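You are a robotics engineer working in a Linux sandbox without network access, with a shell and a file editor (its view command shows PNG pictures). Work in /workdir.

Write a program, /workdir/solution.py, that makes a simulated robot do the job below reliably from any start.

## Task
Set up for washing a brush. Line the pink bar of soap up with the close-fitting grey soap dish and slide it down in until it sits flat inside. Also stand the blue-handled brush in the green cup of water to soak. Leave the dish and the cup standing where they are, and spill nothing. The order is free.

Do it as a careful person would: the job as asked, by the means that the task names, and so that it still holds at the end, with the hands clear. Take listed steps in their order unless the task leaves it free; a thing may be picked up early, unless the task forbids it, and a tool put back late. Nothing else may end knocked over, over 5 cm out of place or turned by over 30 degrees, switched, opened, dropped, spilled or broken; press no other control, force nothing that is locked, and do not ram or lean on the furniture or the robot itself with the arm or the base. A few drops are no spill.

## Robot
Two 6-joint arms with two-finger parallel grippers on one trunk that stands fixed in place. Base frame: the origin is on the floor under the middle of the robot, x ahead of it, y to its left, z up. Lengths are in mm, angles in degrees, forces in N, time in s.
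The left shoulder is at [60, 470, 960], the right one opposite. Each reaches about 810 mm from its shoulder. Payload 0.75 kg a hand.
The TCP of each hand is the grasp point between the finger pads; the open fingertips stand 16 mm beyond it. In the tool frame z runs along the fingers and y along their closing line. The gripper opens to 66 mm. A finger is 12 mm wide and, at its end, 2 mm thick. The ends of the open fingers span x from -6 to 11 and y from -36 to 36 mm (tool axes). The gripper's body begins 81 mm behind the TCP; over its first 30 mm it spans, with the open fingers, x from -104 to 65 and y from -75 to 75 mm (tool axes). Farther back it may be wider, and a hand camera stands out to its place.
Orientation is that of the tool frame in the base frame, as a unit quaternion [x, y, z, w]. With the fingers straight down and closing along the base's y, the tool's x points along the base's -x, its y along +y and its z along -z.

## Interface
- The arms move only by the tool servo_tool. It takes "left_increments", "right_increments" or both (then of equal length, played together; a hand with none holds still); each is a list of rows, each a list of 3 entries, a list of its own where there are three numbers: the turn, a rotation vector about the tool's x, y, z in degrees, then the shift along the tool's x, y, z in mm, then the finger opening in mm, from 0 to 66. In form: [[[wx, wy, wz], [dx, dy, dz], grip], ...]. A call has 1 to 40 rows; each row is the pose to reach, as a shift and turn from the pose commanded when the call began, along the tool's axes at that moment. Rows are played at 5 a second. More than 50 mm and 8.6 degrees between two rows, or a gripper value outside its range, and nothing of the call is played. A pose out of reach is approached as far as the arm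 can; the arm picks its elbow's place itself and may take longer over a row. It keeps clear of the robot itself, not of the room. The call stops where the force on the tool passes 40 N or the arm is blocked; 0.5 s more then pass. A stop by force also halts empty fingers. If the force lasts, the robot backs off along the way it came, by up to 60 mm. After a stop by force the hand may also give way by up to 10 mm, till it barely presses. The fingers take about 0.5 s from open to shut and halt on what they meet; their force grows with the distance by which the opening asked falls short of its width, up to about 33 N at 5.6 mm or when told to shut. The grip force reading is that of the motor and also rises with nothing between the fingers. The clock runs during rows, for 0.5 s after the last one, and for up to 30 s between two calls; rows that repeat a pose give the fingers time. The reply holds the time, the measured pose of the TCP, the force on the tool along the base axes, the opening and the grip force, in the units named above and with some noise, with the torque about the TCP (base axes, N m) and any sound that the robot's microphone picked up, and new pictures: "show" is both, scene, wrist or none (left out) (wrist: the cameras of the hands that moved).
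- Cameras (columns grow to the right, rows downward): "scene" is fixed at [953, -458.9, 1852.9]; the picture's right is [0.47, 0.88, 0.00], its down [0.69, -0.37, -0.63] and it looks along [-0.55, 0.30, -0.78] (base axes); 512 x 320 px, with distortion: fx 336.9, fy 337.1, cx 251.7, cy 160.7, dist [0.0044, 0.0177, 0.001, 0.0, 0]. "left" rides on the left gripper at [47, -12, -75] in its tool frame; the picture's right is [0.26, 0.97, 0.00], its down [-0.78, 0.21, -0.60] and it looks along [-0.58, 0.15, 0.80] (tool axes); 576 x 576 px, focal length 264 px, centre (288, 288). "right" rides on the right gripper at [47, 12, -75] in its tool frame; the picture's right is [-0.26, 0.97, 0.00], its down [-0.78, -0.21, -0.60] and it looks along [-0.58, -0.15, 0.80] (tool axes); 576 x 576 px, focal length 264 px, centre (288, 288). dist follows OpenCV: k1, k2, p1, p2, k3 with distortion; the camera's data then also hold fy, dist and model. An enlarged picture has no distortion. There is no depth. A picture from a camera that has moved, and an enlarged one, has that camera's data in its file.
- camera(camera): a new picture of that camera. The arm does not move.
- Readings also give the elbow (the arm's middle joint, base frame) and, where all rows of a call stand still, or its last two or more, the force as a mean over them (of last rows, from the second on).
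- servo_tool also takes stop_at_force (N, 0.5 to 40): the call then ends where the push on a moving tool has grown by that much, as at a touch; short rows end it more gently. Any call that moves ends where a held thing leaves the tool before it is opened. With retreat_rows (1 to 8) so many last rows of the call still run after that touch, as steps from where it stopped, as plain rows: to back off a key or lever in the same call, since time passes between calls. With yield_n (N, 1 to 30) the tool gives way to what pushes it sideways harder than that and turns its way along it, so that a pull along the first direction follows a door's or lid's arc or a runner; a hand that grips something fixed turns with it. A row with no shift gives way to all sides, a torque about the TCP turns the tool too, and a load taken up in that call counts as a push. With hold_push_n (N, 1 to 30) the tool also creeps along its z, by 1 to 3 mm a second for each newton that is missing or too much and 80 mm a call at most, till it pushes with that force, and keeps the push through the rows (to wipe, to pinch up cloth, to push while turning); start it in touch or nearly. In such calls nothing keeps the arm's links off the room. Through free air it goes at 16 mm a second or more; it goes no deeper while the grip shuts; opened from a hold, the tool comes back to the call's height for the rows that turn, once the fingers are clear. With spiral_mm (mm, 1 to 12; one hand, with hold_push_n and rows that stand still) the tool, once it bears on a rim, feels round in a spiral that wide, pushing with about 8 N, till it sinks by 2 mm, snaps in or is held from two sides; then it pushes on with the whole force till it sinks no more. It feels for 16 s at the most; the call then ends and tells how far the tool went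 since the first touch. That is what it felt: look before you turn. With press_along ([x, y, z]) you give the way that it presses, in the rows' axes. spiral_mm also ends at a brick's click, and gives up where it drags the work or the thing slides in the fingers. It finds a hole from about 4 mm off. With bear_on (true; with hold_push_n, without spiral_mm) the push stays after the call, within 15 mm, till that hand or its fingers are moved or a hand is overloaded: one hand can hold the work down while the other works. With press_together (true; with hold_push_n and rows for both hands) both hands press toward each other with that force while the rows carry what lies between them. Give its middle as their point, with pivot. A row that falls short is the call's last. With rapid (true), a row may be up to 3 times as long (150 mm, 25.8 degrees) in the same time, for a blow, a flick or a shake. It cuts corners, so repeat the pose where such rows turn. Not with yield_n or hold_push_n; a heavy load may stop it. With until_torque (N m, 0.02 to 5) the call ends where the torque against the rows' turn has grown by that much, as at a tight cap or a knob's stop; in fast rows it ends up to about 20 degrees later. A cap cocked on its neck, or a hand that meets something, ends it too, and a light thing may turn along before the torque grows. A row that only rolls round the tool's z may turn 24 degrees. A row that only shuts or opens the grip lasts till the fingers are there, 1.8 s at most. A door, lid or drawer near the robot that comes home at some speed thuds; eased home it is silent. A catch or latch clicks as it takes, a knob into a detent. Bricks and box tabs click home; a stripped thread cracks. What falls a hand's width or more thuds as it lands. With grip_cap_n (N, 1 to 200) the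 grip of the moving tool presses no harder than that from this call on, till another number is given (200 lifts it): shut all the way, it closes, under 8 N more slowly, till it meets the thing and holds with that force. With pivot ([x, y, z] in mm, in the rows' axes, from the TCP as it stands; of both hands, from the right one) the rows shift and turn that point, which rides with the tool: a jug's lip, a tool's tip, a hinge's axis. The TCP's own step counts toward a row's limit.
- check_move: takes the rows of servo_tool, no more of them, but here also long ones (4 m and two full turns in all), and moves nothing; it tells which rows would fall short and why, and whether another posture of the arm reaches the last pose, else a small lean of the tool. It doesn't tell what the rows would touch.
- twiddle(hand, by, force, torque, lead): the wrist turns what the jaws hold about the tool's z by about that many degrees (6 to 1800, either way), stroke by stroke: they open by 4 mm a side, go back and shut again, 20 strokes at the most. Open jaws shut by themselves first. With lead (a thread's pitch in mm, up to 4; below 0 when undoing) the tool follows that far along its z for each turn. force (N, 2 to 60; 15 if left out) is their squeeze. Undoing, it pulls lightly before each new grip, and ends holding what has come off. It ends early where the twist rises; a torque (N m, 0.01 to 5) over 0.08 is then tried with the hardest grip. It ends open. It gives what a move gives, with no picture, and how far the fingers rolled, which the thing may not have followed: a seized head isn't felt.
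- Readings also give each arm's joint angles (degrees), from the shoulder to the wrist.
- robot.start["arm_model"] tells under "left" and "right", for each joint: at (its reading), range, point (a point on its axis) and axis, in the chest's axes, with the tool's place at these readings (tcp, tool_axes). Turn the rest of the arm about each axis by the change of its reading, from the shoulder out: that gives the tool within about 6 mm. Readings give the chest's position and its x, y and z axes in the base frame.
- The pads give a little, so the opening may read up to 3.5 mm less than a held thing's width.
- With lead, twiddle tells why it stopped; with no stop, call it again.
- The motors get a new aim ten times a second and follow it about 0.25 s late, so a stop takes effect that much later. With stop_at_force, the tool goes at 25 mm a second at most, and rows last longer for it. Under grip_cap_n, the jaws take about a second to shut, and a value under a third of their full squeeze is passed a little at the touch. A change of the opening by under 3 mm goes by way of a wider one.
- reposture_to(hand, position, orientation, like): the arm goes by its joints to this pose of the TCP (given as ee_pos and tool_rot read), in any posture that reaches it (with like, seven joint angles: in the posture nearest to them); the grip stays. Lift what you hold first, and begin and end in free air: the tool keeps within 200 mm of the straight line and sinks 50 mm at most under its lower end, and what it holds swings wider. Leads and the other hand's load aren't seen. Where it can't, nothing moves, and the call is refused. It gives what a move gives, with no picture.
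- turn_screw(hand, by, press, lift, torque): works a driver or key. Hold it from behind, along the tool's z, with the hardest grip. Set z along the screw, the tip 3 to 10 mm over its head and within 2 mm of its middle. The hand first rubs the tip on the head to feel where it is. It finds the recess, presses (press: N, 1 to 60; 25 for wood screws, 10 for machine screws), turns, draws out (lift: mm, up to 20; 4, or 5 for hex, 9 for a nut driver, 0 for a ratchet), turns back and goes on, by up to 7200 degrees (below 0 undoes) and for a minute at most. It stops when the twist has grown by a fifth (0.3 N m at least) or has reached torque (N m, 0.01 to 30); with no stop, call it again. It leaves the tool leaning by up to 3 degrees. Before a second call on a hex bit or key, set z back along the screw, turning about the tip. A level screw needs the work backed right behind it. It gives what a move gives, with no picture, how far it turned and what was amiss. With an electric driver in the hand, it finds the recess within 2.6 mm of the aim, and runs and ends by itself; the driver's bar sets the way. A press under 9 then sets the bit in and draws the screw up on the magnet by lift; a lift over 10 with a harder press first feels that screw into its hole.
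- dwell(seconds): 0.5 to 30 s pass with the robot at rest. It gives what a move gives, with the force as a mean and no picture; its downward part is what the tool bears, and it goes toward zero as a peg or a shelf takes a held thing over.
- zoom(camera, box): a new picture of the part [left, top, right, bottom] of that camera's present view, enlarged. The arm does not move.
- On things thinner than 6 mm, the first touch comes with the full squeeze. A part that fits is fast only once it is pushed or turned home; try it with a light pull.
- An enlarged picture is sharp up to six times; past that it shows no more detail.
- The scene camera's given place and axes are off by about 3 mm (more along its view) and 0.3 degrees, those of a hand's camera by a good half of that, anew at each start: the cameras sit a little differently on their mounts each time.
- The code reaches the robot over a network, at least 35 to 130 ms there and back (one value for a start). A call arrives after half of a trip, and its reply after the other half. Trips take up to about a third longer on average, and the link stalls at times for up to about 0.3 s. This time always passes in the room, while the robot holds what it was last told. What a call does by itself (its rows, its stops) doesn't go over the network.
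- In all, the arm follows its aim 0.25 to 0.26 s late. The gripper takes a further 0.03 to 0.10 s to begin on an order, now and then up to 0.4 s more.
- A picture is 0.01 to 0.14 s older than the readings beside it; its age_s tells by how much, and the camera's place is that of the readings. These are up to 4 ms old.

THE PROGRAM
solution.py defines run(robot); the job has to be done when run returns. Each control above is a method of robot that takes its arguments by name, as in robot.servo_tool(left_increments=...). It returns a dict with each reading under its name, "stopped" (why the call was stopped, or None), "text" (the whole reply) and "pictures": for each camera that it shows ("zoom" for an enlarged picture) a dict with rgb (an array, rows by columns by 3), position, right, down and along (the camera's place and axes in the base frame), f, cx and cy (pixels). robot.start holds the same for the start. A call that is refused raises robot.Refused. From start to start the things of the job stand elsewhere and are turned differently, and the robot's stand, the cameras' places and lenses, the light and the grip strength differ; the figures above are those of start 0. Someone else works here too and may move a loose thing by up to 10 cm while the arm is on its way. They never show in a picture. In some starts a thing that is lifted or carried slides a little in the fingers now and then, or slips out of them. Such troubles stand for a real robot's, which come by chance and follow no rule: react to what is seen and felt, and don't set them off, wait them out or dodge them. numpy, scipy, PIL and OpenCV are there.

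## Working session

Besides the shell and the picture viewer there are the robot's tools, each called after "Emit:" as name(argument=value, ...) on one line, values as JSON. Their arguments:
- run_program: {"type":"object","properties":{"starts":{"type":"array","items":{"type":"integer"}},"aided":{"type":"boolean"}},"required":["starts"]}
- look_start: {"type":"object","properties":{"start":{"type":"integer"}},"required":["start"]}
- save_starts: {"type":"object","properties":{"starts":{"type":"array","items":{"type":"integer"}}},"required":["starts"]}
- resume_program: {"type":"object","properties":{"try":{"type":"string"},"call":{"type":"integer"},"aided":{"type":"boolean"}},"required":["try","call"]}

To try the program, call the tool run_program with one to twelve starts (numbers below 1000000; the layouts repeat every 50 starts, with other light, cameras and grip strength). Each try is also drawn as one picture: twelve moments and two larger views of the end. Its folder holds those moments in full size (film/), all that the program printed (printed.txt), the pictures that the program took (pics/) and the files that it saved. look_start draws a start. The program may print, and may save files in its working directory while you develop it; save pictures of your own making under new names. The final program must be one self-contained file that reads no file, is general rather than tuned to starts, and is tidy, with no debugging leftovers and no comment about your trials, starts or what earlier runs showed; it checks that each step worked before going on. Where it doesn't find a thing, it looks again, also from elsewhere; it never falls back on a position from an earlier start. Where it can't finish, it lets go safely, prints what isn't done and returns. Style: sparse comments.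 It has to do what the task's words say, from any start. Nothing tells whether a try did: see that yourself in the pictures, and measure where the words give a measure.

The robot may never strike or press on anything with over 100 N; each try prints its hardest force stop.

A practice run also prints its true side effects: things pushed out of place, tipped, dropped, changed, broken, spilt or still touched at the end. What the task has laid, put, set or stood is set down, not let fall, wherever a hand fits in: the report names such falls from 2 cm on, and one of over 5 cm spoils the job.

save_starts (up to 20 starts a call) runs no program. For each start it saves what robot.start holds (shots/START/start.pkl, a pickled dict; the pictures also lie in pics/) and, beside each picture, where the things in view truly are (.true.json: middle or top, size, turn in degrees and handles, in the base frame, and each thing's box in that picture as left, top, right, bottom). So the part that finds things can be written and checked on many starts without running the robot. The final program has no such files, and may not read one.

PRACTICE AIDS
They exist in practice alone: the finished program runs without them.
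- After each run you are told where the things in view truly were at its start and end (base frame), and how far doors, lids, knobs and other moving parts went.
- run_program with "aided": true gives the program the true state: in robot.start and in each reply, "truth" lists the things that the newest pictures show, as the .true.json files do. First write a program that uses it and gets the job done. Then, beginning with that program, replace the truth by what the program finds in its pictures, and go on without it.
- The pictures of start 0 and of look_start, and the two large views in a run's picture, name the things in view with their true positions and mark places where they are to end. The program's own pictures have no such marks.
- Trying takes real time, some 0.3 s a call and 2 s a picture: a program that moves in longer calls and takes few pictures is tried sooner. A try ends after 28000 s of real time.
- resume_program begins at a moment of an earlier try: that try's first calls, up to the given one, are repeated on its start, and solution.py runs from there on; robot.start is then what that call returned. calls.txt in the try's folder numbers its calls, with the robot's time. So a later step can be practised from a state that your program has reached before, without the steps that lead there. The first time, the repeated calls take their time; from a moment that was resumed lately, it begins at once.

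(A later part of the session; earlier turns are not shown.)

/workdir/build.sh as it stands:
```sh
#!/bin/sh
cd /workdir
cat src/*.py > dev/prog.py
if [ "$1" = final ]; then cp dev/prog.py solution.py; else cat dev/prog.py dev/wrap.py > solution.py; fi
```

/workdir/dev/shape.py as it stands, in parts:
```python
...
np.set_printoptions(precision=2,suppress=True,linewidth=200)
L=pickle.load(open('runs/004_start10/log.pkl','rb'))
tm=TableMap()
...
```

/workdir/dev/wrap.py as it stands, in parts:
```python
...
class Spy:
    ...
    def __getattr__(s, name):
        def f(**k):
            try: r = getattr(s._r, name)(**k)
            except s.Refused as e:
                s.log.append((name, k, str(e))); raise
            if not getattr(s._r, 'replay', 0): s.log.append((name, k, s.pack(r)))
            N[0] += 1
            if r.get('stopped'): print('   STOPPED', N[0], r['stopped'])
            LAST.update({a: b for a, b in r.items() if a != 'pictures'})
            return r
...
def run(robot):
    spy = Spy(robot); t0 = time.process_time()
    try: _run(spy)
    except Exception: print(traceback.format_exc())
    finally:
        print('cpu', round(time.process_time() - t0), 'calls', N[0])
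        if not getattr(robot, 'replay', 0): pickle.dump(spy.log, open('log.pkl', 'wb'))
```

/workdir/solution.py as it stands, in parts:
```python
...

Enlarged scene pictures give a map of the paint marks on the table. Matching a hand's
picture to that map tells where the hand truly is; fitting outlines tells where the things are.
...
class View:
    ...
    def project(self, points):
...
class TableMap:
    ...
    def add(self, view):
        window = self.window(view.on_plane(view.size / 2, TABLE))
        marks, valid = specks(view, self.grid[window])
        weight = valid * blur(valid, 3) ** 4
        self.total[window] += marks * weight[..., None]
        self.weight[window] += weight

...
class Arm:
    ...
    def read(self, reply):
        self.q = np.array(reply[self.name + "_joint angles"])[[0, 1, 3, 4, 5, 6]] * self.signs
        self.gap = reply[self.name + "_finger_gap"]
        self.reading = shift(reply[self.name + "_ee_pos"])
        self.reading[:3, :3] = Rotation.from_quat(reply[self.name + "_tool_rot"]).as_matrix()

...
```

View /workdir/runs/008_start10/film.png

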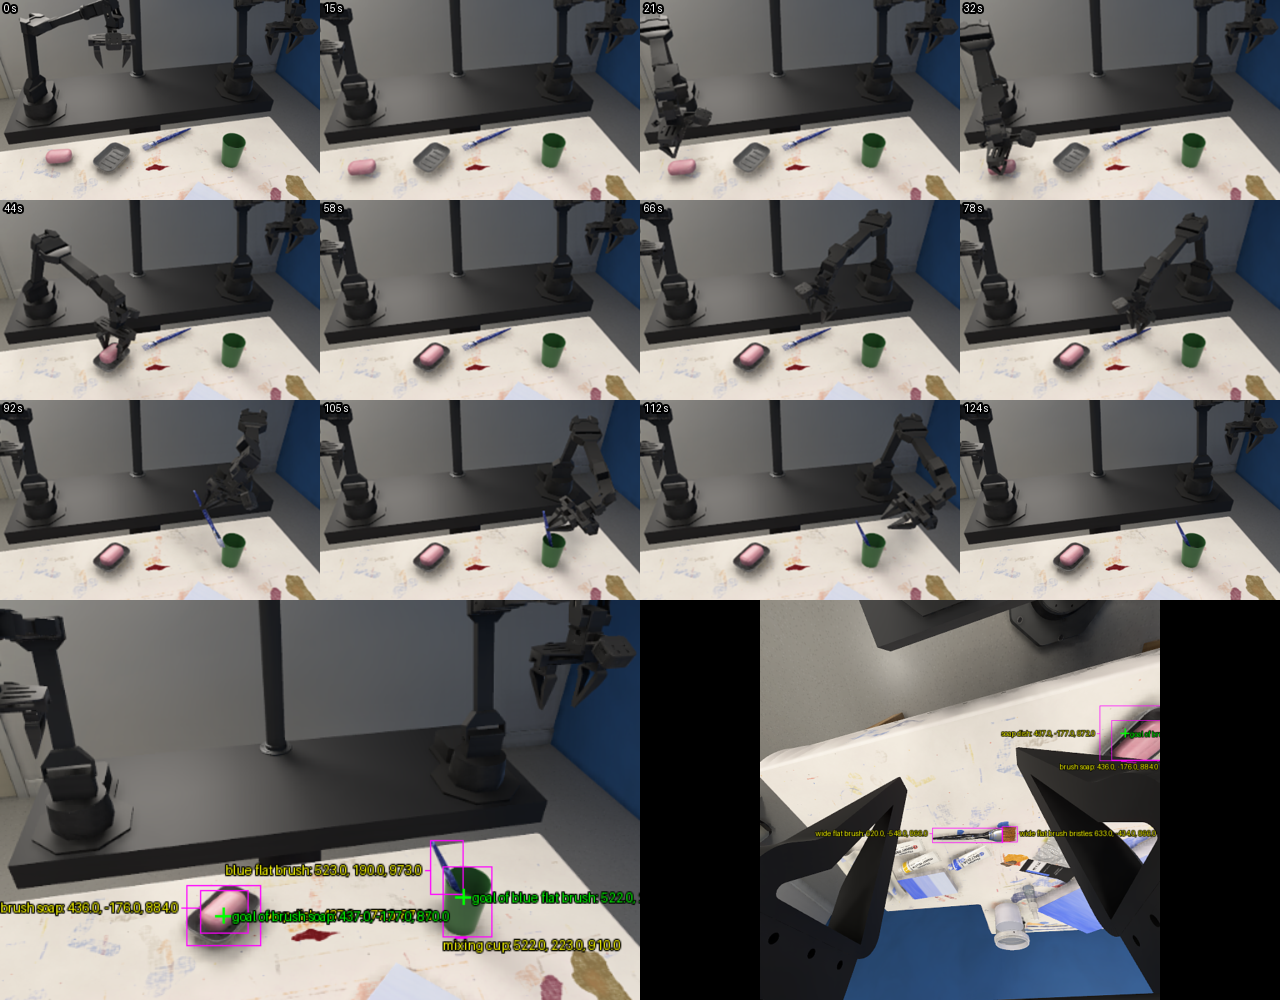

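```bash
cd /workdir; cut -c1-210 runs/008_start10/printed.txt | head -125
```

```text
   #7 detect dish [(1.0, [442.0, -175.0], 137)]
   #7 detect dish [(1.0, [442.0, -176.0], 137), (0.47, [435.0, -359.0], -6)]
   #7 detect dish [(1.0, [442.0, -175.0], 137), (0.49, [426.0, 40.0], 111)]
   #7 detect dish [(1.0, [442.0, -175.0], 137), (0.45, [427.0, 39.0], 111)]
   #8 detect dish [(1.0, [442.0, -175.0], 136), (0.55, [439.0, -0.0], 102)]
   #8 detect cup [(1.0, [527.0, 223.0], 0)]
   #8 detect cup [(1.0, [526.0, 223.0], 0)]
   #9 detect cup [(1.0, [526.0, 223.0], 0)]
   #10 fit soap v1 sup 0.00 vis 1.00 [ 442.4 -175.5  885.0] yaw 136.4 pitch -0.0 roll 0.0 d [ 0.0  0.0  0.0  0.0 -0.0  0.0]
   #10 fit soap v1 sup 0.00 vis 1.00 [ 442.4 -175.5  885.0] yaw -43.6 pitch -0.0 roll 0.0 d [ 0.0  0.0 -0.0  0.0  0.0  0.0]
#10 HOME? soap False 
   #11 fit brush v1 sup 0.00 vis 1.00 [498.4 239.4 999.2] yaw -30.0 pitch 72.0 roll 0.0 d [ 0.0  0.0 -0.0  0.0  0.0  0.0]
   #11 fit brush v1 sup 0.00 vis 1.00 [496.0 234.3 999.2] yaw -20.0 pitch 72.0 roll 0.0 d [-0.0 -0.0 -0.0  0.0 -0.0  0.0]
   #11 fit brush v1 sup 0.00 vis 1.00 [494.6 229.0 999.2] yaw -10.0 pitch 72.0 roll 0.0 d [ 0.0 -0.0  0.0  0.0  0.0  0.0]
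#11 HOME? brush False 
   #11 detect soap [(0.83, [399.0, -356.0], 86)]
   #11 detect soap [(0.96, [399.0, -356.0], 83)]
   #11 detect soap [(0.25, [696.0, 278.0], 109)]
   #12 detect soap [(0.89, [399.0, -356.0], 84)]
   #12 detect brush [(0.92, [361.0, 75.0], -70)]
   #12 detect brush [(0.92, [361.0, 75.0], -70)]
   #13 detect brush [(0.89, [361.0, 75.0], -70)]
#13 GRASP soap right tilt -5 at [ 398.6 -355.9  875.0] yaw 84.0 pitch -0.0 roll 0.0 0.0s
   #14 t7.8 follow right miss [ 0.1 -0.3  0.1 -0.2  0.1  0.3] lag [-0.16 -0.02  0.08  0.15 -0.05  0.16] q [ 21.7   3.8 103.5  -4.7  74.8 -61.1] F 5 gap 66.0
   #15 hand right located True err [-3.1  1.5  1.8  5.9 -2.9  1.1] mount [ 49.6  13.8 -75.7] at [ 404.8 -354.4  968.5] 2.1s
   #16 fit soap v2 sup 0.91 vis 2.00 [ 398.1 -355.6  875.0] yaw 83.6 pitch -0.0 roll 0.0 d [ 0.0  0.0 -0.4  0.2  0.6  0.0]
   #17 t10.5 follow right miss [0.1 0.3 0.0 0.4 1.0 0.2] lag [ 0.12  0.29 -0.38 -0.03  0.44 -0.40] q [ 21.2   4.7 110.6  -2.0  64.8 -59.7] F 8 gap 66.0
   #18 hand right located True err [-2.8  1.7  2.3  5.7 -2.6 -0.3] mount [ 49.5  13.8 -75.8] at [ 398.7 -350.0  925.9] 1.8s
   #19 fit soap v2 sup 0.00 vis 1.80 [ 398.1 -355.6  875.0] yaw 83.6 pitch -0.0 roll 0.0 d [ 0.0  0.0 -0.0  0.0  0.0  0.0]
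Trying again: the soap is not where it was.
   #20 t15.4 follow right miss [-0.0 -0.1 -0.1 -0.9  0.1  1.2] lag [ 0.13  1.30  0.84 -0.10 -0.14 -0.26] q [  0.0 -19.7  90.5   0.0 109.0   0.1] F 8 gap 66.0
   #22 detect dish [(1.0, [442.0, -175.0], 136), (0.56, [440.0, -3.0], 102)]
   #22 fit dish v1 sup 1.00 vis 0.55 [ 442.4 -175.5  860.0] yaw 136.4 pitch -0.0 roll 0.0 d [ 0.0  0.0  0.0 -0.0 -0.0  0.0]
   #23 detect cup [(1.0, [526.0, 223.0], 0)]
   #23 fit cup v1 sup 1.00 vis 1.00 [526.1 223.4 860.0] yaw 0.0 pitch -0.0 roll 0.0 d [ 0.0  0.0  0.0  0.0 -0.0  0.0]
   #24 fit soap v1 sup 0.00 vis 1.00 [ 442.4 -175.5  885.0] yaw 136.4 pitch -0.0 roll 0.0 d [ 0.0  0.0  0.0  0.0 -0.0  0.0]
   #24 fit soap v1 sup 0.00 vis 1.00 [ 442.4 -175.5  885.0] yaw -43.6 pitch -0.0 roll 0.0 d [ 0.0  0.0  0.0 -0.0  0.0  0.0]
#24 HOME? soap False [-92.2 161.0  15.0] yaw -52.8 pitch -0.0 roll 0.0
   #25 fit brush v1 sup 0.00 vis 1.00 [498.4 239.4 999.2] yaw -30.0 pitch 72.0 roll 0.0 d [ 0.0  0.0 -0.0  0.0  0.0  0.0]
   #25 fit brush v1 sup 0.00 vis 1.00 [496.0 234.3 999.2] yaw -20.0 pitch 72.0 roll 0.0 d [-0.0 -0.0 -0.0  0.0 -0.0  0.0]
   #25 fit brush v1 sup 0.00 vis 1.00 [494.6 228.9 999.2] yaw -10.0 pitch 72.0 roll 0.0 d [ 0.0 -0.0  0.0 -0.0  0.0  0.0]
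#25 HOME? brush False [-165.2 -148.3    6.5] yaw -70.3 pitch -0.0 roll 0.0
   #26 detect soap [(0.86, [439.0, -406.0], 86)]
   #27 detect brush [(0.89, [361.0, 75.0], -70)]
#27 GRASP soap right tilt -5 at [ 439.3 -405.7  875.0] yaw 85.7 pitch -0.0 roll 0.0 0.0s
   #28 t20.8 follow right miss [-0.1 -0.6  0.0  1.9  0.5  2.0] lag [-0.03  0.11  0.74  0.03  0.01  0.42] q [ 12.2   5.9 100.3  -2.8  72.6 -70.3] F 12 gap 66.0
   #29 hand right located True err [-2.7  2.2  1.9  4.8 -1.4  0.2] mount [ 49.6  13.8 -75.7] at [ 440.5 -399.6  969.7] 2.5s
   #30 fit soap v2 sup 0.91 vis 2.00 [ 438.8 -405.6  875.0] yaw 86.1 pitch -0.0 roll 0.0 d [0.0 0.0 0.4 0.0 0.4 0.0]
   #31 t23.8 follow right miss [ 0.0  0.1  0.1 -0.5 -0.1 -1.0] lag [ 0.06  0.22 -0.09  0.18  0.12  0.27] q [ 11.9   8.4 105.7  -2.8  64.9 -71.0] F 7 gap 66.0
   #32 hand right located True err [-2.6  2.4  2.2  4.8 -0.9  0.7] mount [ 49.6  13.8 -76.0] at [ 438.6 -400.9  926.7] 1.8s
   #33 fit soap v2 sup 0.88 vis 1.80 [ 439.0 -405.6  875.0] yaw 86.2 pitch -0.0 roll 0.0 d [ 0.0  0.0  0.1  0.0 -0.2  0.0]
   #34 t26.1 follow right miss [-0.1  0.0 -0.1 -0.2 -0.7 -0.5] lag [-0.10  0.19  0.07  0.03  0.01 -0.18] q [ 11.9   9.2 107.2  -3.2  62.3 -70.4] F 8 gap 66.0
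   #35 hand right located True err [-2.7  2.2  2.3  4.1 -0.5  0.5] mount [ 49.6  13.8 -76.0] at [ 438.3 -401.6  914.4] 2.1s
   #36 fit soap v2 sup 0.88 vis 1.77 [ 438.9 -405.5  875.0] yaw 86.0 pitch -0.0 roll 0.0 d [ 0.0  0.0 -0.1  0.1  0.1  0.0]
   #37 t29.1 follow right miss [ 0.3 -0.2 -0.2  0.5  1.0  1.5] lag [ 0.03  0.05 -0.13 -0.05  0.13 -0.21] q [ 11.8  12.3 109.4  -2.9  56.9 -70.2] F 8 gap 66.0
   #38 hand right located True err [-2.7  2.4  2.6  4.2 -0.8  1.5] mount [ 49.3  14.0 -75.2] at [ 439.8 -400.5  884.7] 1.8s
   #39 fit soap v2 sup 0.76 vis 1.47 [ 439.0 -405.8  875.0] yaw 86.1 pitch -0.0 roll 0.0 d [ 0.0  0.0  0.0 -0.3 -0.1  0.0]
   #40 grip right 0 gap 53.2 force 32.8
   #41 t34.0 follow right miss [ 0.0  0.3  0.1 -0.9  0.7 -0.2] lag [-0.03  2.18  0.78 -0.17 -0.06  0.14] q [ 11.9   8.2 105.1  -2.5  65.7 -70.7] F 11 gap 53.2
#41 PICKED soap gap 53.2
   #42 hand right located True err [-2.7  2.0  2.3  4.4 -1.0  0.5] mount [ 49.3  14.0 -75.2] at [ 438.5 -400.0  930.5] 1.9s
   #43 fit soap v1 sup 0.84 vis 0.82 [ 438.8 -405.6  920.1] yaw 85.6 pitch -4.9 roll 0.5 d [ 0.6 -4.9 -0.2 -0.2 -0.5 -1.7]
   #43 inhand [ -4.7  -0.7 -10.8] yaw -0.2 pitch -9.6 roll 0.4
   #44 detect dish [(1.0, [442.0, -175.0], 136), (0.56, [440.0, -2.0], 102)]
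   #44 fit dish v1 sup 1.00 vis 0.55 [ 442.4 -175.5  860.0] yaw 136.4 pitch -0.0 roll 0.0 d [ 0.0  0.0  0.0 -0.0  0.0  0.0]
   #45 t38.2 follow right miss [ 0.1  0.3 -0.3  0.4  0.4 -1.6] lag [-0.17  0.52  0.59  0.28  0.07  0.35] q [ 42.4  23.6  81.2  -9.3  71.8 -88.7] F 7 gap 53.2
   #46 hand right located True err [-3.7  0.4  1.5  8.1 -4.4  1.7] mount [ 49.3  14.0 -75.2] at [ 441.3 -174.7  939.4] 2.0s
   #47 fit soap v1 sup 0.86 vis 0.81 [ 446.4 -179.3  930.2] yaw 135.7 pitch 1.7 roll -1.3 d [-1.0  0.1  0.3 -0.2  0.5  0.5]
   #47 inhand [ -4.9  -0.2 -10.3] yaw 0.0 pitch -9.5 roll -0.7
   #47 fit dish v2 sup 0.90 vis 0.68 [ 442.5 -174.9  860.0] yaw 137.1 pitch -0.0 roll 0.0 d [ 0.0  0.0  0.7  0.3 -0.5  0.0]
   #48 t40.7 follow right miss [-0.1  0.2  0.2 -1.4  0.9  0.3] lag [-0.07  0.45 -0.08 -0.13  0.31  0.15] q [ 42.5  25.6  82.2  -7.5  69.9 -90.7] F 4 gap 53.2
   #49 t42.0 follow right miss [ 0.0  0.1  0.0  0.0 -0.2 -0.5] lag [-0.03  0.45 -0.07  0.25  0.19 -0.33] q [ 42.3  25.6  82.3  -7.5  69.6 -90.7] F 5 gap 53.2
   #50 hand right located True err [-3.5  0.4  1.8  8.3 -4.0  1.8] mount [ 49.3  14.0 -75.2] at [ 437.9 -170.3  916.0] 1.7s
   #51 fit soap v1 sup 0.82 vis 0.80 [ 442.6 -175.4  906.6] yaw 139.0 pitch -1.1 roll -2.2 d [-2.1 -0.9  1.5 -0.4  0.6  0.1]
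   #51 inhand [ -5.3   0.4 -10.4] yaw 1.6 pitch -10.3 roll -3.0
   #51 fit dish v2 sup 0.92 vis 0.84 [ 441.4 -175.7  860.0] yaw 136.9 pitch -0.0 roll 0.0 d [ 0.0  0.0 -0.3  0.2  1.3  0.0]
   #52 t44.5 follow right miss [-0.0 -0.1  0.1 -0.2 -0.3 -0.4] lag [-0.15  0.30  0.90  0.12 -0.23 -0.37] q [ 42.9  27.8  81.4  -8.8  70.8 -87.9] F 20 gap 53.2
   #53 hand right located True err [-3.5  0.5  1.9  9.1 -4.1  2.1] mount [ 49.3  14.0 -75.2] at [ 437.6 -170.5  903.1] 2.1s
   #54 fit soap v1 sup 0.72 vis 0.79 [ 441.6 -176.0  895.2] yaw 138.7 pitch 2.7 roll -0.8 d [-0.8  2.7  1.7  0.4  0.3  1.3]
   #54 inhand [-5.2  0.8 -9.0] yaw 3.1 pitch -7.5 roll -4.0
   #54 fit dish v2 sup 0.91 vis 0.97 [ 441.6 -175.6  860.0] yaw 137.1 pitch -0.0 roll 0.0 d [ 0.0  0.0  0.2 -0.1 -0.2  0.0]
   #55 t47.3 follow right miss [ 0.0  0.1  0.1 -0.5  1.5  0.8] lag [ 0.21  0.44  0.51 -0.15  0.22  0.11] q [ 42.0  29.4  80.4  -5.9  71.3 -88.6] F 10 gap 53.2
   #56 grip right 62 gap 62.2 force 0.0
   #57 t51.8 follow right miss [-0.2 -0.2 -0.1  0.9 -0.5  0.1] lag [ 0.11  2.73  0.69 -0.37 -0.07  0.37] q [ 41.9  26.1  73.0  -5.7  81.8 -89.5] F 10 gap 62.2
#57 RELEASED
   #58 hand right located True err [-3.5  0.5  1.5  8.1 -4.2  1.4] mount [ 49.3  14.0 -75.2] at [ 437.6 -169.1  958.4] 2.2s
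   #59 fit soap v2 sup 0.81 vis 1.92 [ 440.1 -175.0  886.5] yaw 132.0 pitch -4.1 roll -0.1 d [-0.3 -4.1 -5.1  1.6  0.5  1.5]
   #59 fit soap v2 sup 0.81 vis 1.92 [ 440.1 -175.0  886.4] yaw -47.8 pitch 4.0 roll 0.1 d [ 0.3  4.0 -4.9 -1.6 -0.6  1.4]
#59 HOME? soap True [ 1.6  0.5 26.5] yaw -5.1 pitch -4.1 roll -0.1
   #60 t58.2 follow right miss [ 0.2 -0.1  0.2 -1.1  1.3  0.2] lag [ 0.20  1.36  0.92 -0.10 -0.06 -0.34] q [  0.2 -19.7  90.8   0.2 108.9   0.0] F 10 gap 62.2
   #62 grip right 66 gap 66.0 force 0.0
   #63 detect dish [(0.93, [442.0, -175.0], 137)]
   #63 fit dish v1 sup 1.00 vis 0.55 [ 442.4 -175.4  860.0] yaw 136.6 pitch -0.0 roll 0.0 d [ 0.0  0.0 -0.5 -0.4 -0.7  0.0]
   #64 detect cup [(1.0, [526.0, 223.0], 0)]
   #64 fit cup v1 sup 1.00 vis 1.00 [526.1 223.4 860.0] yaw 0.0 pitch -0.0 roll 0.0 d [0.0 0.0 0.0 0.0 0.0 0.0]
   #65 fit soap v1 sup 0.98 vis 1.00 [ 442.8 -174.7  888.9] yaw 129.7 pitch -5.0 roll -1.4 d [-1.8 -4.9 -7.0  0.2 -0.8  3.9]
   #65 fit soap v1 sup 0.98 vis 1.00 [ 442.8 -174.7  888.9] yaw -50.4 pitch 5.0 roll 1.4 d [ 1.7  4.9 -7.0 -0.2  0.8  3.9]
#65 HOME? soap True [ 0.2 -0.8 28.9] yaw -6.9 pitch -5.0 roll -1.4
   #66 fit brush v1 sup 0.00 vis 1.00 [498.4 239.4 999.2] yaw -30.0 pitch 72.0 roll 0.0 d [ 0.0  0.0 -0.0  0.0 -0.0  0.0]
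   #66 fit brush v1 sup 0.00 vis 1.00 [496.0 234.3 999.2] yaw -20.0 pitch 72.0 roll 0.0 d [-0.0 -0.0 -0.0  0.0 -0.0  0.0]
   #66 fit brush v1 sup 0.00 vis 1.00 [494.6 229.0 999.2] yaw -10.0 pitch 72.0 roll 0.0 d [ 0.0 -0.0  0.0  0.0  0.0  0.0]
#66 HOME? brush False [-165.3 -148.3    6.5] yaw -70.4 pitch -0.0 roll 0.0
   #67 detect brush [(0.88, [361.0, 75.0], -70)]
#67 GRASP brush left tilt 10 at [360.8  75.1 866.5] yaw -70.3 pitch -0.0 roll 0.0 0.1s
   #68 t66.2 follow left miss [-0.3  0.4 -0.1 -0.4 -0.1 -2.7] lag [ 0.36  0.40  1.28 -0.29 -0.02  0.07] q [-51.2  22.5  78.8  -4.0  69.5  20.2] F 19 gap 66.0
   #69 hand left located True err [-2.1  0.7  3.1  1.7 -1.5  2.7] mount [ 46.7 -11.0 -74.7] at [362.2  73.3 962.2] 3.0s
   #70 fit brush v2 sup 0.91 vis 1.90 [362.6  70.0 866.5] yaw -71.3 pitch -0.0 roll 0.0 d [ 0.0  0.0 -0.9  5.4  0.0  0.0]
   #71 grip left 34 gap 34.0 force 0.1
   #72 t71.1 follow left miss [ 0.0  0.5 -0.1 -1.0  0.2 -2.1] lag [ 0.38  0.53 -0.07 -0.66  0.24  0.32] q [-52.1  26.0  81.1  -2.5  65.2  23.4] F 9 gap 34.0
   #73 t72.7 follow left miss [-0.2 -0.3 -0.2  1.0 -2.1  1.2] lag [ 0.24  2.83  0.62 -0.30  0.26  0.30] q [-52.3  26.0  80.5  -1.9  65.1  23.1] F 9 gap 34.0
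   #74 t74.0 follow left miss [-0.2  0.0  0.2  0.5  0.3 -1.2] lag [ 0.07  2.74  0.14 -0.31 -0.12  0.33] q [-52.0  25.8  81.3  -2.3  64.7  23.1] F 23 gap 34.0
   #75 t75.4 follow left miss [ 0.0  0.1  0.2 -0.1  0.7 -0.2] lag [ 0.24  2.74  0.79 -0.33 -0.18  0.26] q [-52.2  25.8  81.1  -2.1  65.1  23.0] F 8 gap 34.0
   #76 hand left located True err [-1.9  0.8  3.2  2.1 -1.7  3.6] mount [ 46.7 -11.0 -74.7] at [363.0  70.3 922.9] 1.7s
   #77 fit brush v2 sup 0.93 vis 1.86 [362.8  70.2 866.5] yaw -71.3 pitch -0.0 roll 0.0 d [ 0.0  0.0 -0.1 -0.1  0.2  0.0]
   #78 t78.3 follow left miss [ 0.0 -0.2  0.2  0.0 -0.3  0.9] lag [-0.04  0.42  0.05 -0.13  0.07 -0.06] q [-52.2  26.9  83.5  -2.1  61.3  23.1] F 8 gap 34.0
   #79 hand left located True err [-2.0  0.8  3.3  2.2 -1.3  2.9] mount [ 46.7 -11.0 -74.7] at [363.0  70.1 901.9] 1.9s
   #80 fit brush v2 sup 0.90 vis 1.70 [363.0  70.1 866.5] yaw -71.4 pitch -0.0 roll 0.0 d [ 0.0  0.0 -0.0  0.2  0.2  0.0]
   #81 t81.0 follow left miss [ 0.3  0.0 -0.1  0.4  0.0  1.5] lag [-0.04  0.46 -0.28 -0.10  0.62  0.06] q [-52.2  28.9  84.8  -2.2  58.4  23.7] F 10 gap 34.0
   #82 hand left located False err [-2.0  0.8  3.3  2.2 -1.3  2.9] mount [ 46.7 -11.0 -74.7] at [363.5  70.0 878.7] 1.6s
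   #82 fit brush v1 sup 0.99 vis 0.78 [362.9  70.9 865.6] yaw -71.5 pitch 0.7 roll -0.0 d [-0.0  0.7 -0.1 -0.7  0.1 -0.9]
   #83 grip left 0 gap 12.4 force 33.2
   #84 t85.9 follow left miss [ 0.2  0.0  0.0 -0.4  0.1 -1.8] lag [ 0.09  2.85  0.97 -0.16 -0.27  0.19] q [-52.4  25.8  80.5  -2.2  66.0  23.3] F 9 gap 12.4
   #85 t87.2 follow left miss [ 0.1 -0.1  0.0  0.1 -0.2 -0.3] lag [-0.05  2.91  0.78 -0.10 -0.09 -0.06] q [-52.3  25.8  80.2  -2.3  66.2  23.3] F 9 gap 12.4
#85 PICKED brush gap 12.4
   #86 hand left located True err [-1.9  0.7  3.2  2.0 -1.1  2.6] mount [ 46.7 -11.0 -74.7] at [361.9  68.9 926.4] 1.6s
```

```bash
cd /workdir; cat > dev/replay.py <<'E'
"""python dev/replay.py RUN [name filter] [first call] [last call] [--cur]: replays a run, draws fits."""
import sys,pickle,cv2,numpy as np,io,contextlib
def unpack(r):
    r=dict(r); r['pictures']={k:dict(p,rgb=cv2.imdecode(p['rgb'],1)) for k,p in r['pictures'].items()}; return r
class End(BaseException): pass
class Fake:
    replay=1
    class Refused(Exception): pass
    def __init__(s,run,last=9999):
        s.log=pickle.load(open(run+'/log.pkl','rb')); s.start=unpack(s.log[0][2]); s.i=0; s.last=last
    def __getattr__(s,name):
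        def f(**k):
            s.i+=1
            if s.i>=len(s.log) or s.i>s.last: raise End
            n,kk,r=s.log[s.i]
            if n!=name: print('DIVERGED',s.i,n,name); raise End
            if isinstance(r,str): raise s.Refused(r)
            return unpack(r)
        return f
def load(run,cur=False):
    G={}; exec(compile(open('solution.py' if cur else run+'/solution.py').read(),'sol','exec'),G); return G
def tile(G,th,v,Ts,label,size=430):
    P=[G['carry'](T,th.points) for T in Ts]
    im=v.rgb.astype(np.uint8).copy()
    if P:
        uv=v.project(np.vstack(P)); lo=np.clip(uv.min(0),0,v.size); hi=np.clip(uv.max(0),0,v.size)
    else: lo,hi=np.zeros(2),v.size
    c=(lo+hi)/2; h=max((hi-lo).max()/2*1.25,40); s=size/(2*h)
    M=np.array([[s,0,size/2-s*c[0]],[0,s,size/2-s*c[1]]]); im=cv2.warpAffine(im,M,(size,size),flags=cv2.INTER_CUBIC)
    hid=cv2.warpAffine(v.hidden,M,(size,size),flags=cv2.INTER_NEAREST)
    cv2.drawContours(im,cv2.findContours(hid,cv2.RETR_LIST,cv2.CHAIN_APPROX_NONE)[0],-1,(255,160,0),1)
    for p in P:
        w,_=G['outline'](v,p)
        for u in v.project(w@p)@M[:,:2].T+M[:,2]:
            if abs(u).max()<2000: cv2.circle(im,tuple((u*16).round().astype(int).tolist()),18,(0,255,0),-1,cv2.LINE_AA,4)
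    cv2.putText(im,label,(4,14),0,0.5,(255,255,0),2); cv2.putText(im,label,(4,14),0,0.5,(0,0,0),1)
    return im
def montage(ims,name='v.png',cols=4):
    ims=list(ims)
    while len(ims)%cols: ims.append(0*ims[0])
    cv2.imwrite(name,np.vstack([np.hstack(ims[i:i+cols]) for i in range(0,len(ims),cols)])[...,::-1])
if __name__=='__main__':
    cur='--cur' in sys.argv; a=[x for x in sys.argv[1:] if x!='--cur']
    run=a[0]; filt=a[1] if len(a)>1 else ''; first=int(a[2]) if len(a)>2 else 0; last=int(a[3]) if len(a)>3 else 9999
    G=load(run,cur); ims=[]; seen=set()
    def hook(kind,th,views,Ts):
        n=G['N'][0]
        if n>=first and all(f in kind+th.name for f in filt.split(',')):
            for v in views:
                if (n,id(v),th.name,kind) not in seen: seen.add((n,id(v),th.name,kind)); ims.append(tile(G,th,v,Ts,f'{n} {kind} {th.name}'))
    G['HOOK'].append(hook); out=io.StringIO()
    with contextlib.redirect_stdout(out):
        try: G['run'](Fake(run,last))
        except End: pass
    open('replay.txt','w').write(out.getvalue()); print(len(ims),'tiles')
    if ims: montage(ims[:16])
E
python dev/replay.py runs/008_start10 fit,soap 28 66; cut -c1-200 runs/008_start10/printed.txt | sed -n 125,160p
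```

```text
   #86 hand left located True err [-1.9  0.7  3.2  2.0 -1.1  2.6] mount [ 46.7 -11.0 -74.7] at [361.9  68.9 926.4] 1.6s
   #87 fit brush v2 sup 0.77 vis 1.49 [361.8  69.5 915.4] yaw -70.8 pitch 1.1 roll 0.2 d [ 0.0  0.2  0.8  0.9 -1.5  2.4]
   #87 inhand [ -2.5   0.1 -10.7] yaw 0.8 pitch 10.8 roll 0.5
   #88 detect cup [(1.0, [526.0, 223.0], 0)]
   #88 fit cup v1 sup 0.99 vis 1.00 [526.0 223.4 860.0] yaw 0.0 pitch -0.0 roll 0.0 d [ 0.0  0.0  0.0 -0.0 -0.0  0.0]
   #90 t95.2 follow left miss [ 0.7  0.3 -0.0  0.7  0.9 -3.3] lag [ 0.00  0.75 -0.06  0.46 -0.01  0.12] q [-11.4  25.6  58.7 -57.8  85.3 -98.1] F 6 gap 12.4
   #91 hand left located False err [-1.9  0.7  3.2  2.0 -1.1  2.6] mount [ 46.7 -11.0 -74.7] at [ 526.9  203.0 1133.8] 2.1s
   #92 fit brush v1 sup 0.83 vis 0.65 [ 528.2  197.2 1135.3] yaw 86.5 pitch 71.4 roll -1.0 d [ 0.0  0.1 -1.4 -2.8 -1.4  6.0]
   #92 inhand [-4.1 -1.3 -4.3] yaw -0.6 pitch 10.9 roll 0.2
   #92 fit cup v1 sup 1.00 vis 1.00 [526.1 223.4 860.0] yaw 0.0 pitch -0.0 roll 0.0 d [0.0 0.0 0.0 0.1 0.0 0.0]
   #93 t98.3 follow left miss [ 0.3  0.1 -0.1  0.3  1.0 -0.0] lag [ 0.15  3.00 -0.26  0.49  0.30 -0.10] q [-12.0  25.1  65.5 -58.7  81.7 -94.0] F 25 gap 12.4
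   #94 hand left located True err [-1.8  1.3  2.9  4.7  3.2  5.3] mount [ 46.7 -11.0 -74.7] at [ 527.8  202.5 1105.3] 2.3s
   #95 fit brush v2 sup 0.87 vis 1.20 [ 527.7  192.4 1103.4] yaw 95.5 pitch 71.6 roll 1.8 d [-0.0  0.0  1.3  1.8  1.3 -5.2]
   #95 inhand [-3.3  0.0 -9.8] yaw 0.7 pitch 10.9 roll 0.4
   #95 fit cup v2 sup 0.96 vis 1.17 [526.2 223.4 860.0] yaw 0.0 pitch -0.0 roll 0.0 d [ 0.0  0.0  0.0  0.1 -0.0  0.0]
   #96 t101.8 follow left miss [ 0.0  0.4 -0.0 -0.1  0.0 -0.4] lag [ 0.13  0.77 -0.37  0.56  0.47 -0.52] q [-12.1  25.4  74.7 -60.5  76.2 -84.5] F 8 gap 12.4
   #97 hand left located True err [-1.6  1.9  2.9  8.7  4.0  3.9] mount [ 46.7 -11.0 -74.7] at [ 530.1  202.4 1054.2] 1.9s
   #98 fit brush v2 sup 0.87 vis 1.22 [ 529.8  191.0 1052.4] yaw 93.1 pitch 71.5 roll 1.1 d [ 0.0 -0.2  0.1 -0.4  0.2 -1.2]
   #98 inhand [ -3.9   0.2 -10.8] yaw 0.8 pitch 10.7 roll 0.4
   #98 fit cup v2 sup 0.93 vis 0.99 [526.1 223.4 860.0] yaw 0.0 pitch -0.0 roll 0.0 d [ 0.0  0.0  0.0 -0.1  0.0  0.0]
   #99 t104.6 follow left miss [-0.0 -0.2  0.2  0.3 -0.5 -1.0] lag [ 0.03  0.74 -0.09  0.36  0.02 -0.05] q [-12.2  25.9  81.0 -62.9  72.2 -77.1] F 7 gap 12.4
   #100 hand left located True err [-1.3  1.6  3.2  7.4  4.0  4.3] mount [ 46.7 -11.0 -74.7] at [ 525.3  202.3 1020.3] 2.9s
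   #101 fit brush v2 sup 0.89 vis 1.24 [ 525.3  191.6 1016.6] yaw 88.8 pitch 71.8 roll -0.6 d [-0.0  0.1 -0.1  2.0 -0.1  0.0]
   #101 inhand [ -2.0   0.2 -11.2] yaw 0.7 pitch 10.8 roll 0.4
   #101 fit cup v2 sup 0.99 vis 0.97 [526.1 223.2 860.0] yaw 0.0 pitch -0.0 roll 0.0 d [ 0.0  0.0  0.0  0.0 -0.2  0.0]
   #102 t107.6 follow left miss [ 0.2  0.2  0.0 -0.6 -0.3 -1.5] lag [-0.09  0.74 -0.07  0.56  0.00 -0.23] q [-12.2  27.6  81.8 -63.4  71.7 -75.2] F 3 gap 12.4
   #103 grip left 44 gap 44.5 force 0.0
   #104 t112.1 follow left miss [ 0.2 -0.0 -0.2  0.0 -0.2 -1.6] lag [-0.11  3.03  0.80 -0.11 -0.02  0.30] q [ -4.9  24.0  81.3 -60.9  80.0 -75.6] F 10 gap 44.5
   #105 t113.5 follow left miss [ 0.2 -0.1  0.2  0.2 -0.2  1.5] lag [-0.16  2.91  0.60  0.49 -0.02 -0.02] q [ -4.9  23.8  81.1 -60.9  80.0 -76.0] F 8 gap 44.5
   #106 t115.1 follow left miss [-0.1 -0.0 -0.2 -0.3 -0.1 -0.6] lag [-0.12  0.80 -0.06  0.34  0.08  0.20] q [ -4.8  23.9  81.4 -61.1  80.1 -75.4] F 4 gap 44.5
#106 RELEASED
   #107 hand left located True err [-1.2  1.4  3.1  7.4  3.8  4.6] mount [ 46.7 -11.0 -74.7] at [ 525.0  262.6 1034.6] 1.9s
   #108 fit brush v2 sup 0.74 vis 2.00 [527.3 181.8 989.7] yaw 89.7 pitch 62.5 roll 8.3 d [ -0.0  -8.0   9.0   7.0 -15.3  -9.2]
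   #108 fit brush v2 sup 0.74 vis 2.00 [527.3 182.8 987.8] yaw 89.7 pitch 62.5 roll -0.1 d [  0.0  -9.5  -0.2   8.3  -1.2 -11.6]
   #108 fit brush v2 sup 0.74 vis 2.00 [527.3 182.0 989.2] yaw 89.7 pitch 62.5 roll 4.1 d [ -0.0  -9.1   4.5   6.9  -8.3 -11.1]
#108 HOME? brush True [  1.2 -41.4 129.7] yaw 89.7 pitch 62.5 roll 8.3Traceback (most recent call last):
  File "/workdir/dev/replay.py", line 53, in <module>
    try: G['run'](Fake(run,last))
                  ~~~~^^^^^^^^^^
  File "/workdir/dev/replay.py", line 10, in __init__
    s.log=pickle.load(open(run+'/log.pkl','rb')); s.start=unpack(s.log[0][2]); s.i=0; s.last=last
                      ~~~~^^^^^^^^^^^^^^^^^^^^^
FileNotFoundError: [Errno 2] No such file or directory: 'runs/008_start10/log.pkl'
```

View /workdir/v.png

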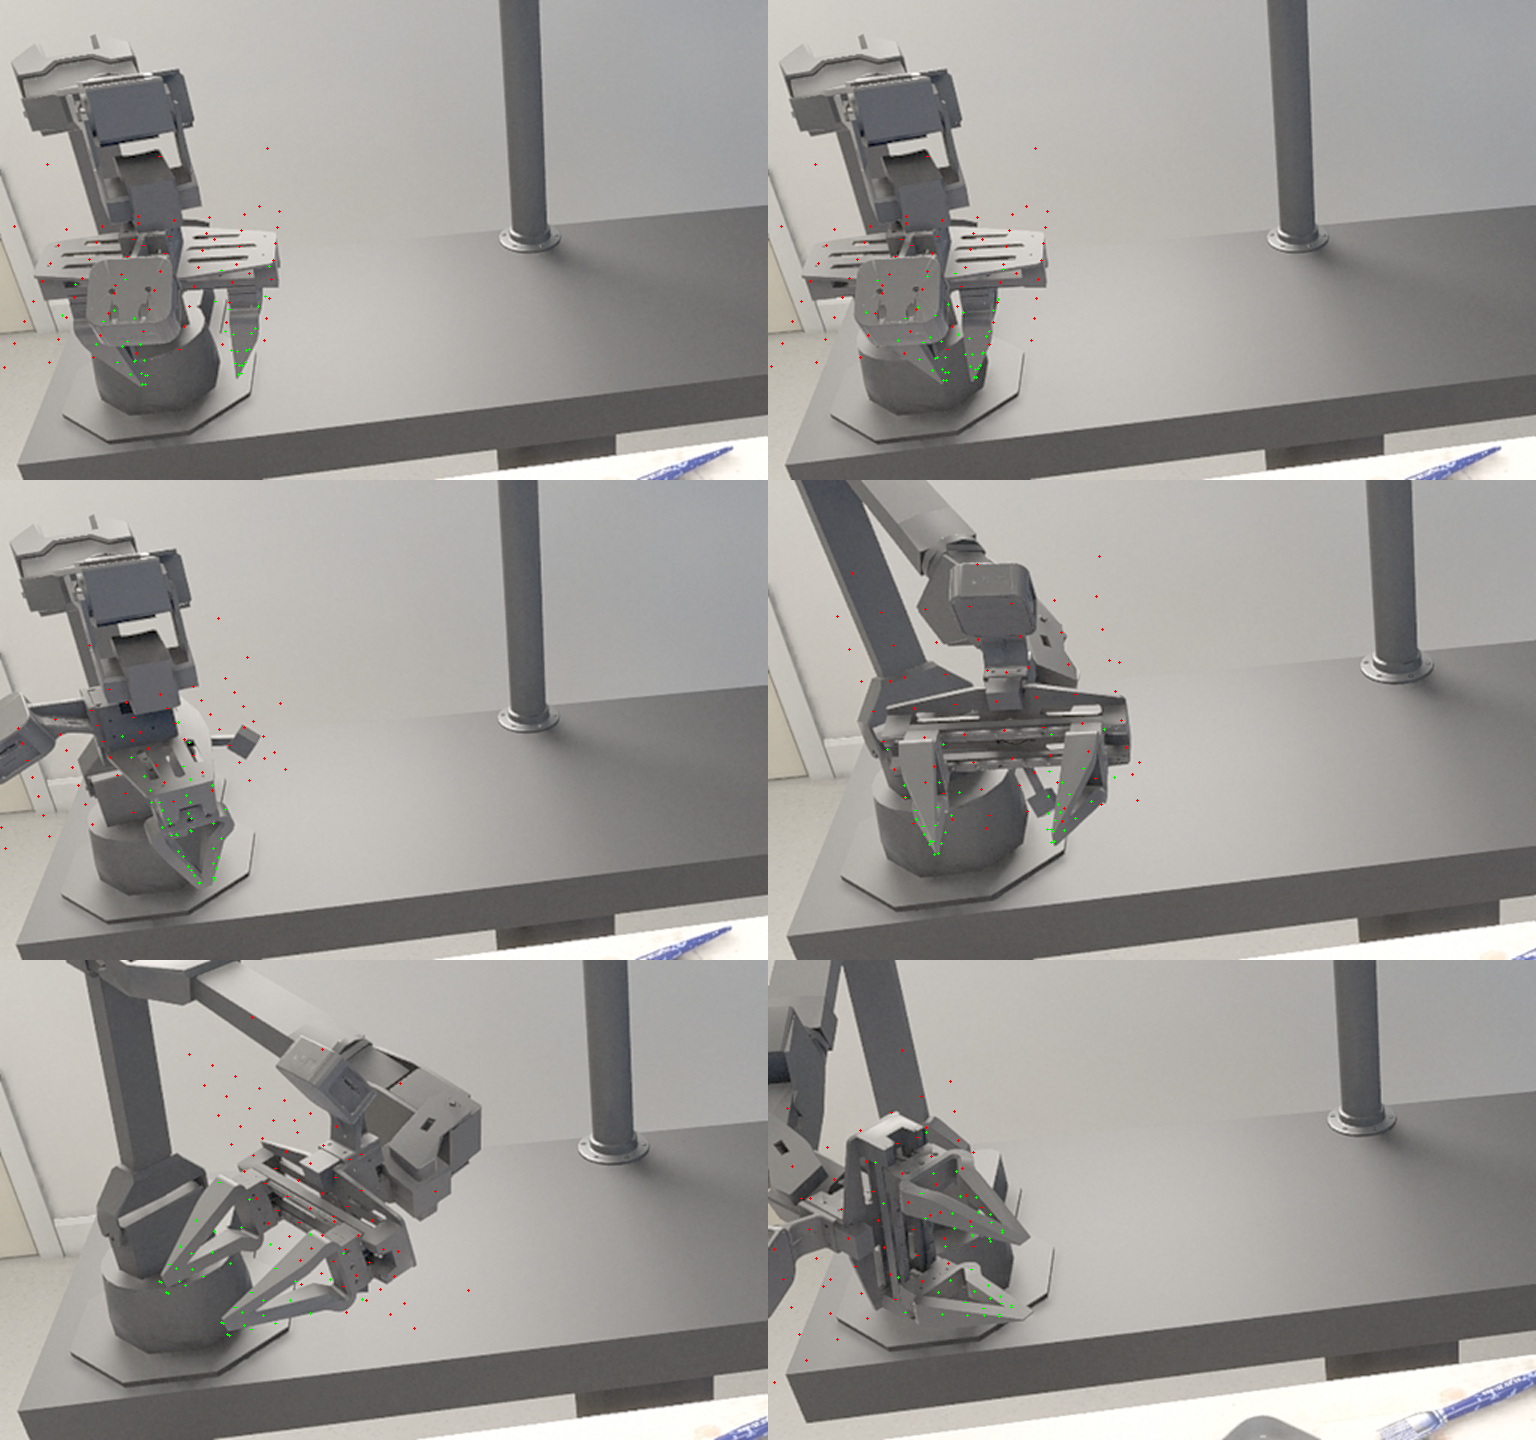

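```bash
cd /workdir; sed -i "s/getattr(s._r, 'replay', 0)/type(s._r).__name__ == 'Fake'/; s/getattr(robot, 'replay', 0)/type(robot).__name__ == 'Fake'/" dev/wrap.py; grep -n Fake dev/wrap.py; cat >> dev/wrap.py <<'E'
        print('.\n' * 60)
E
./build.sh
```

```text
18:            if not type(s._r).__name__ == 'Fake': s.log.append((name, k, s.pack(r)))
64:        if not type(robot).__name__ == 'Fake': pickle.dump(spy.log, open('log.pkl', 'wb'))
```

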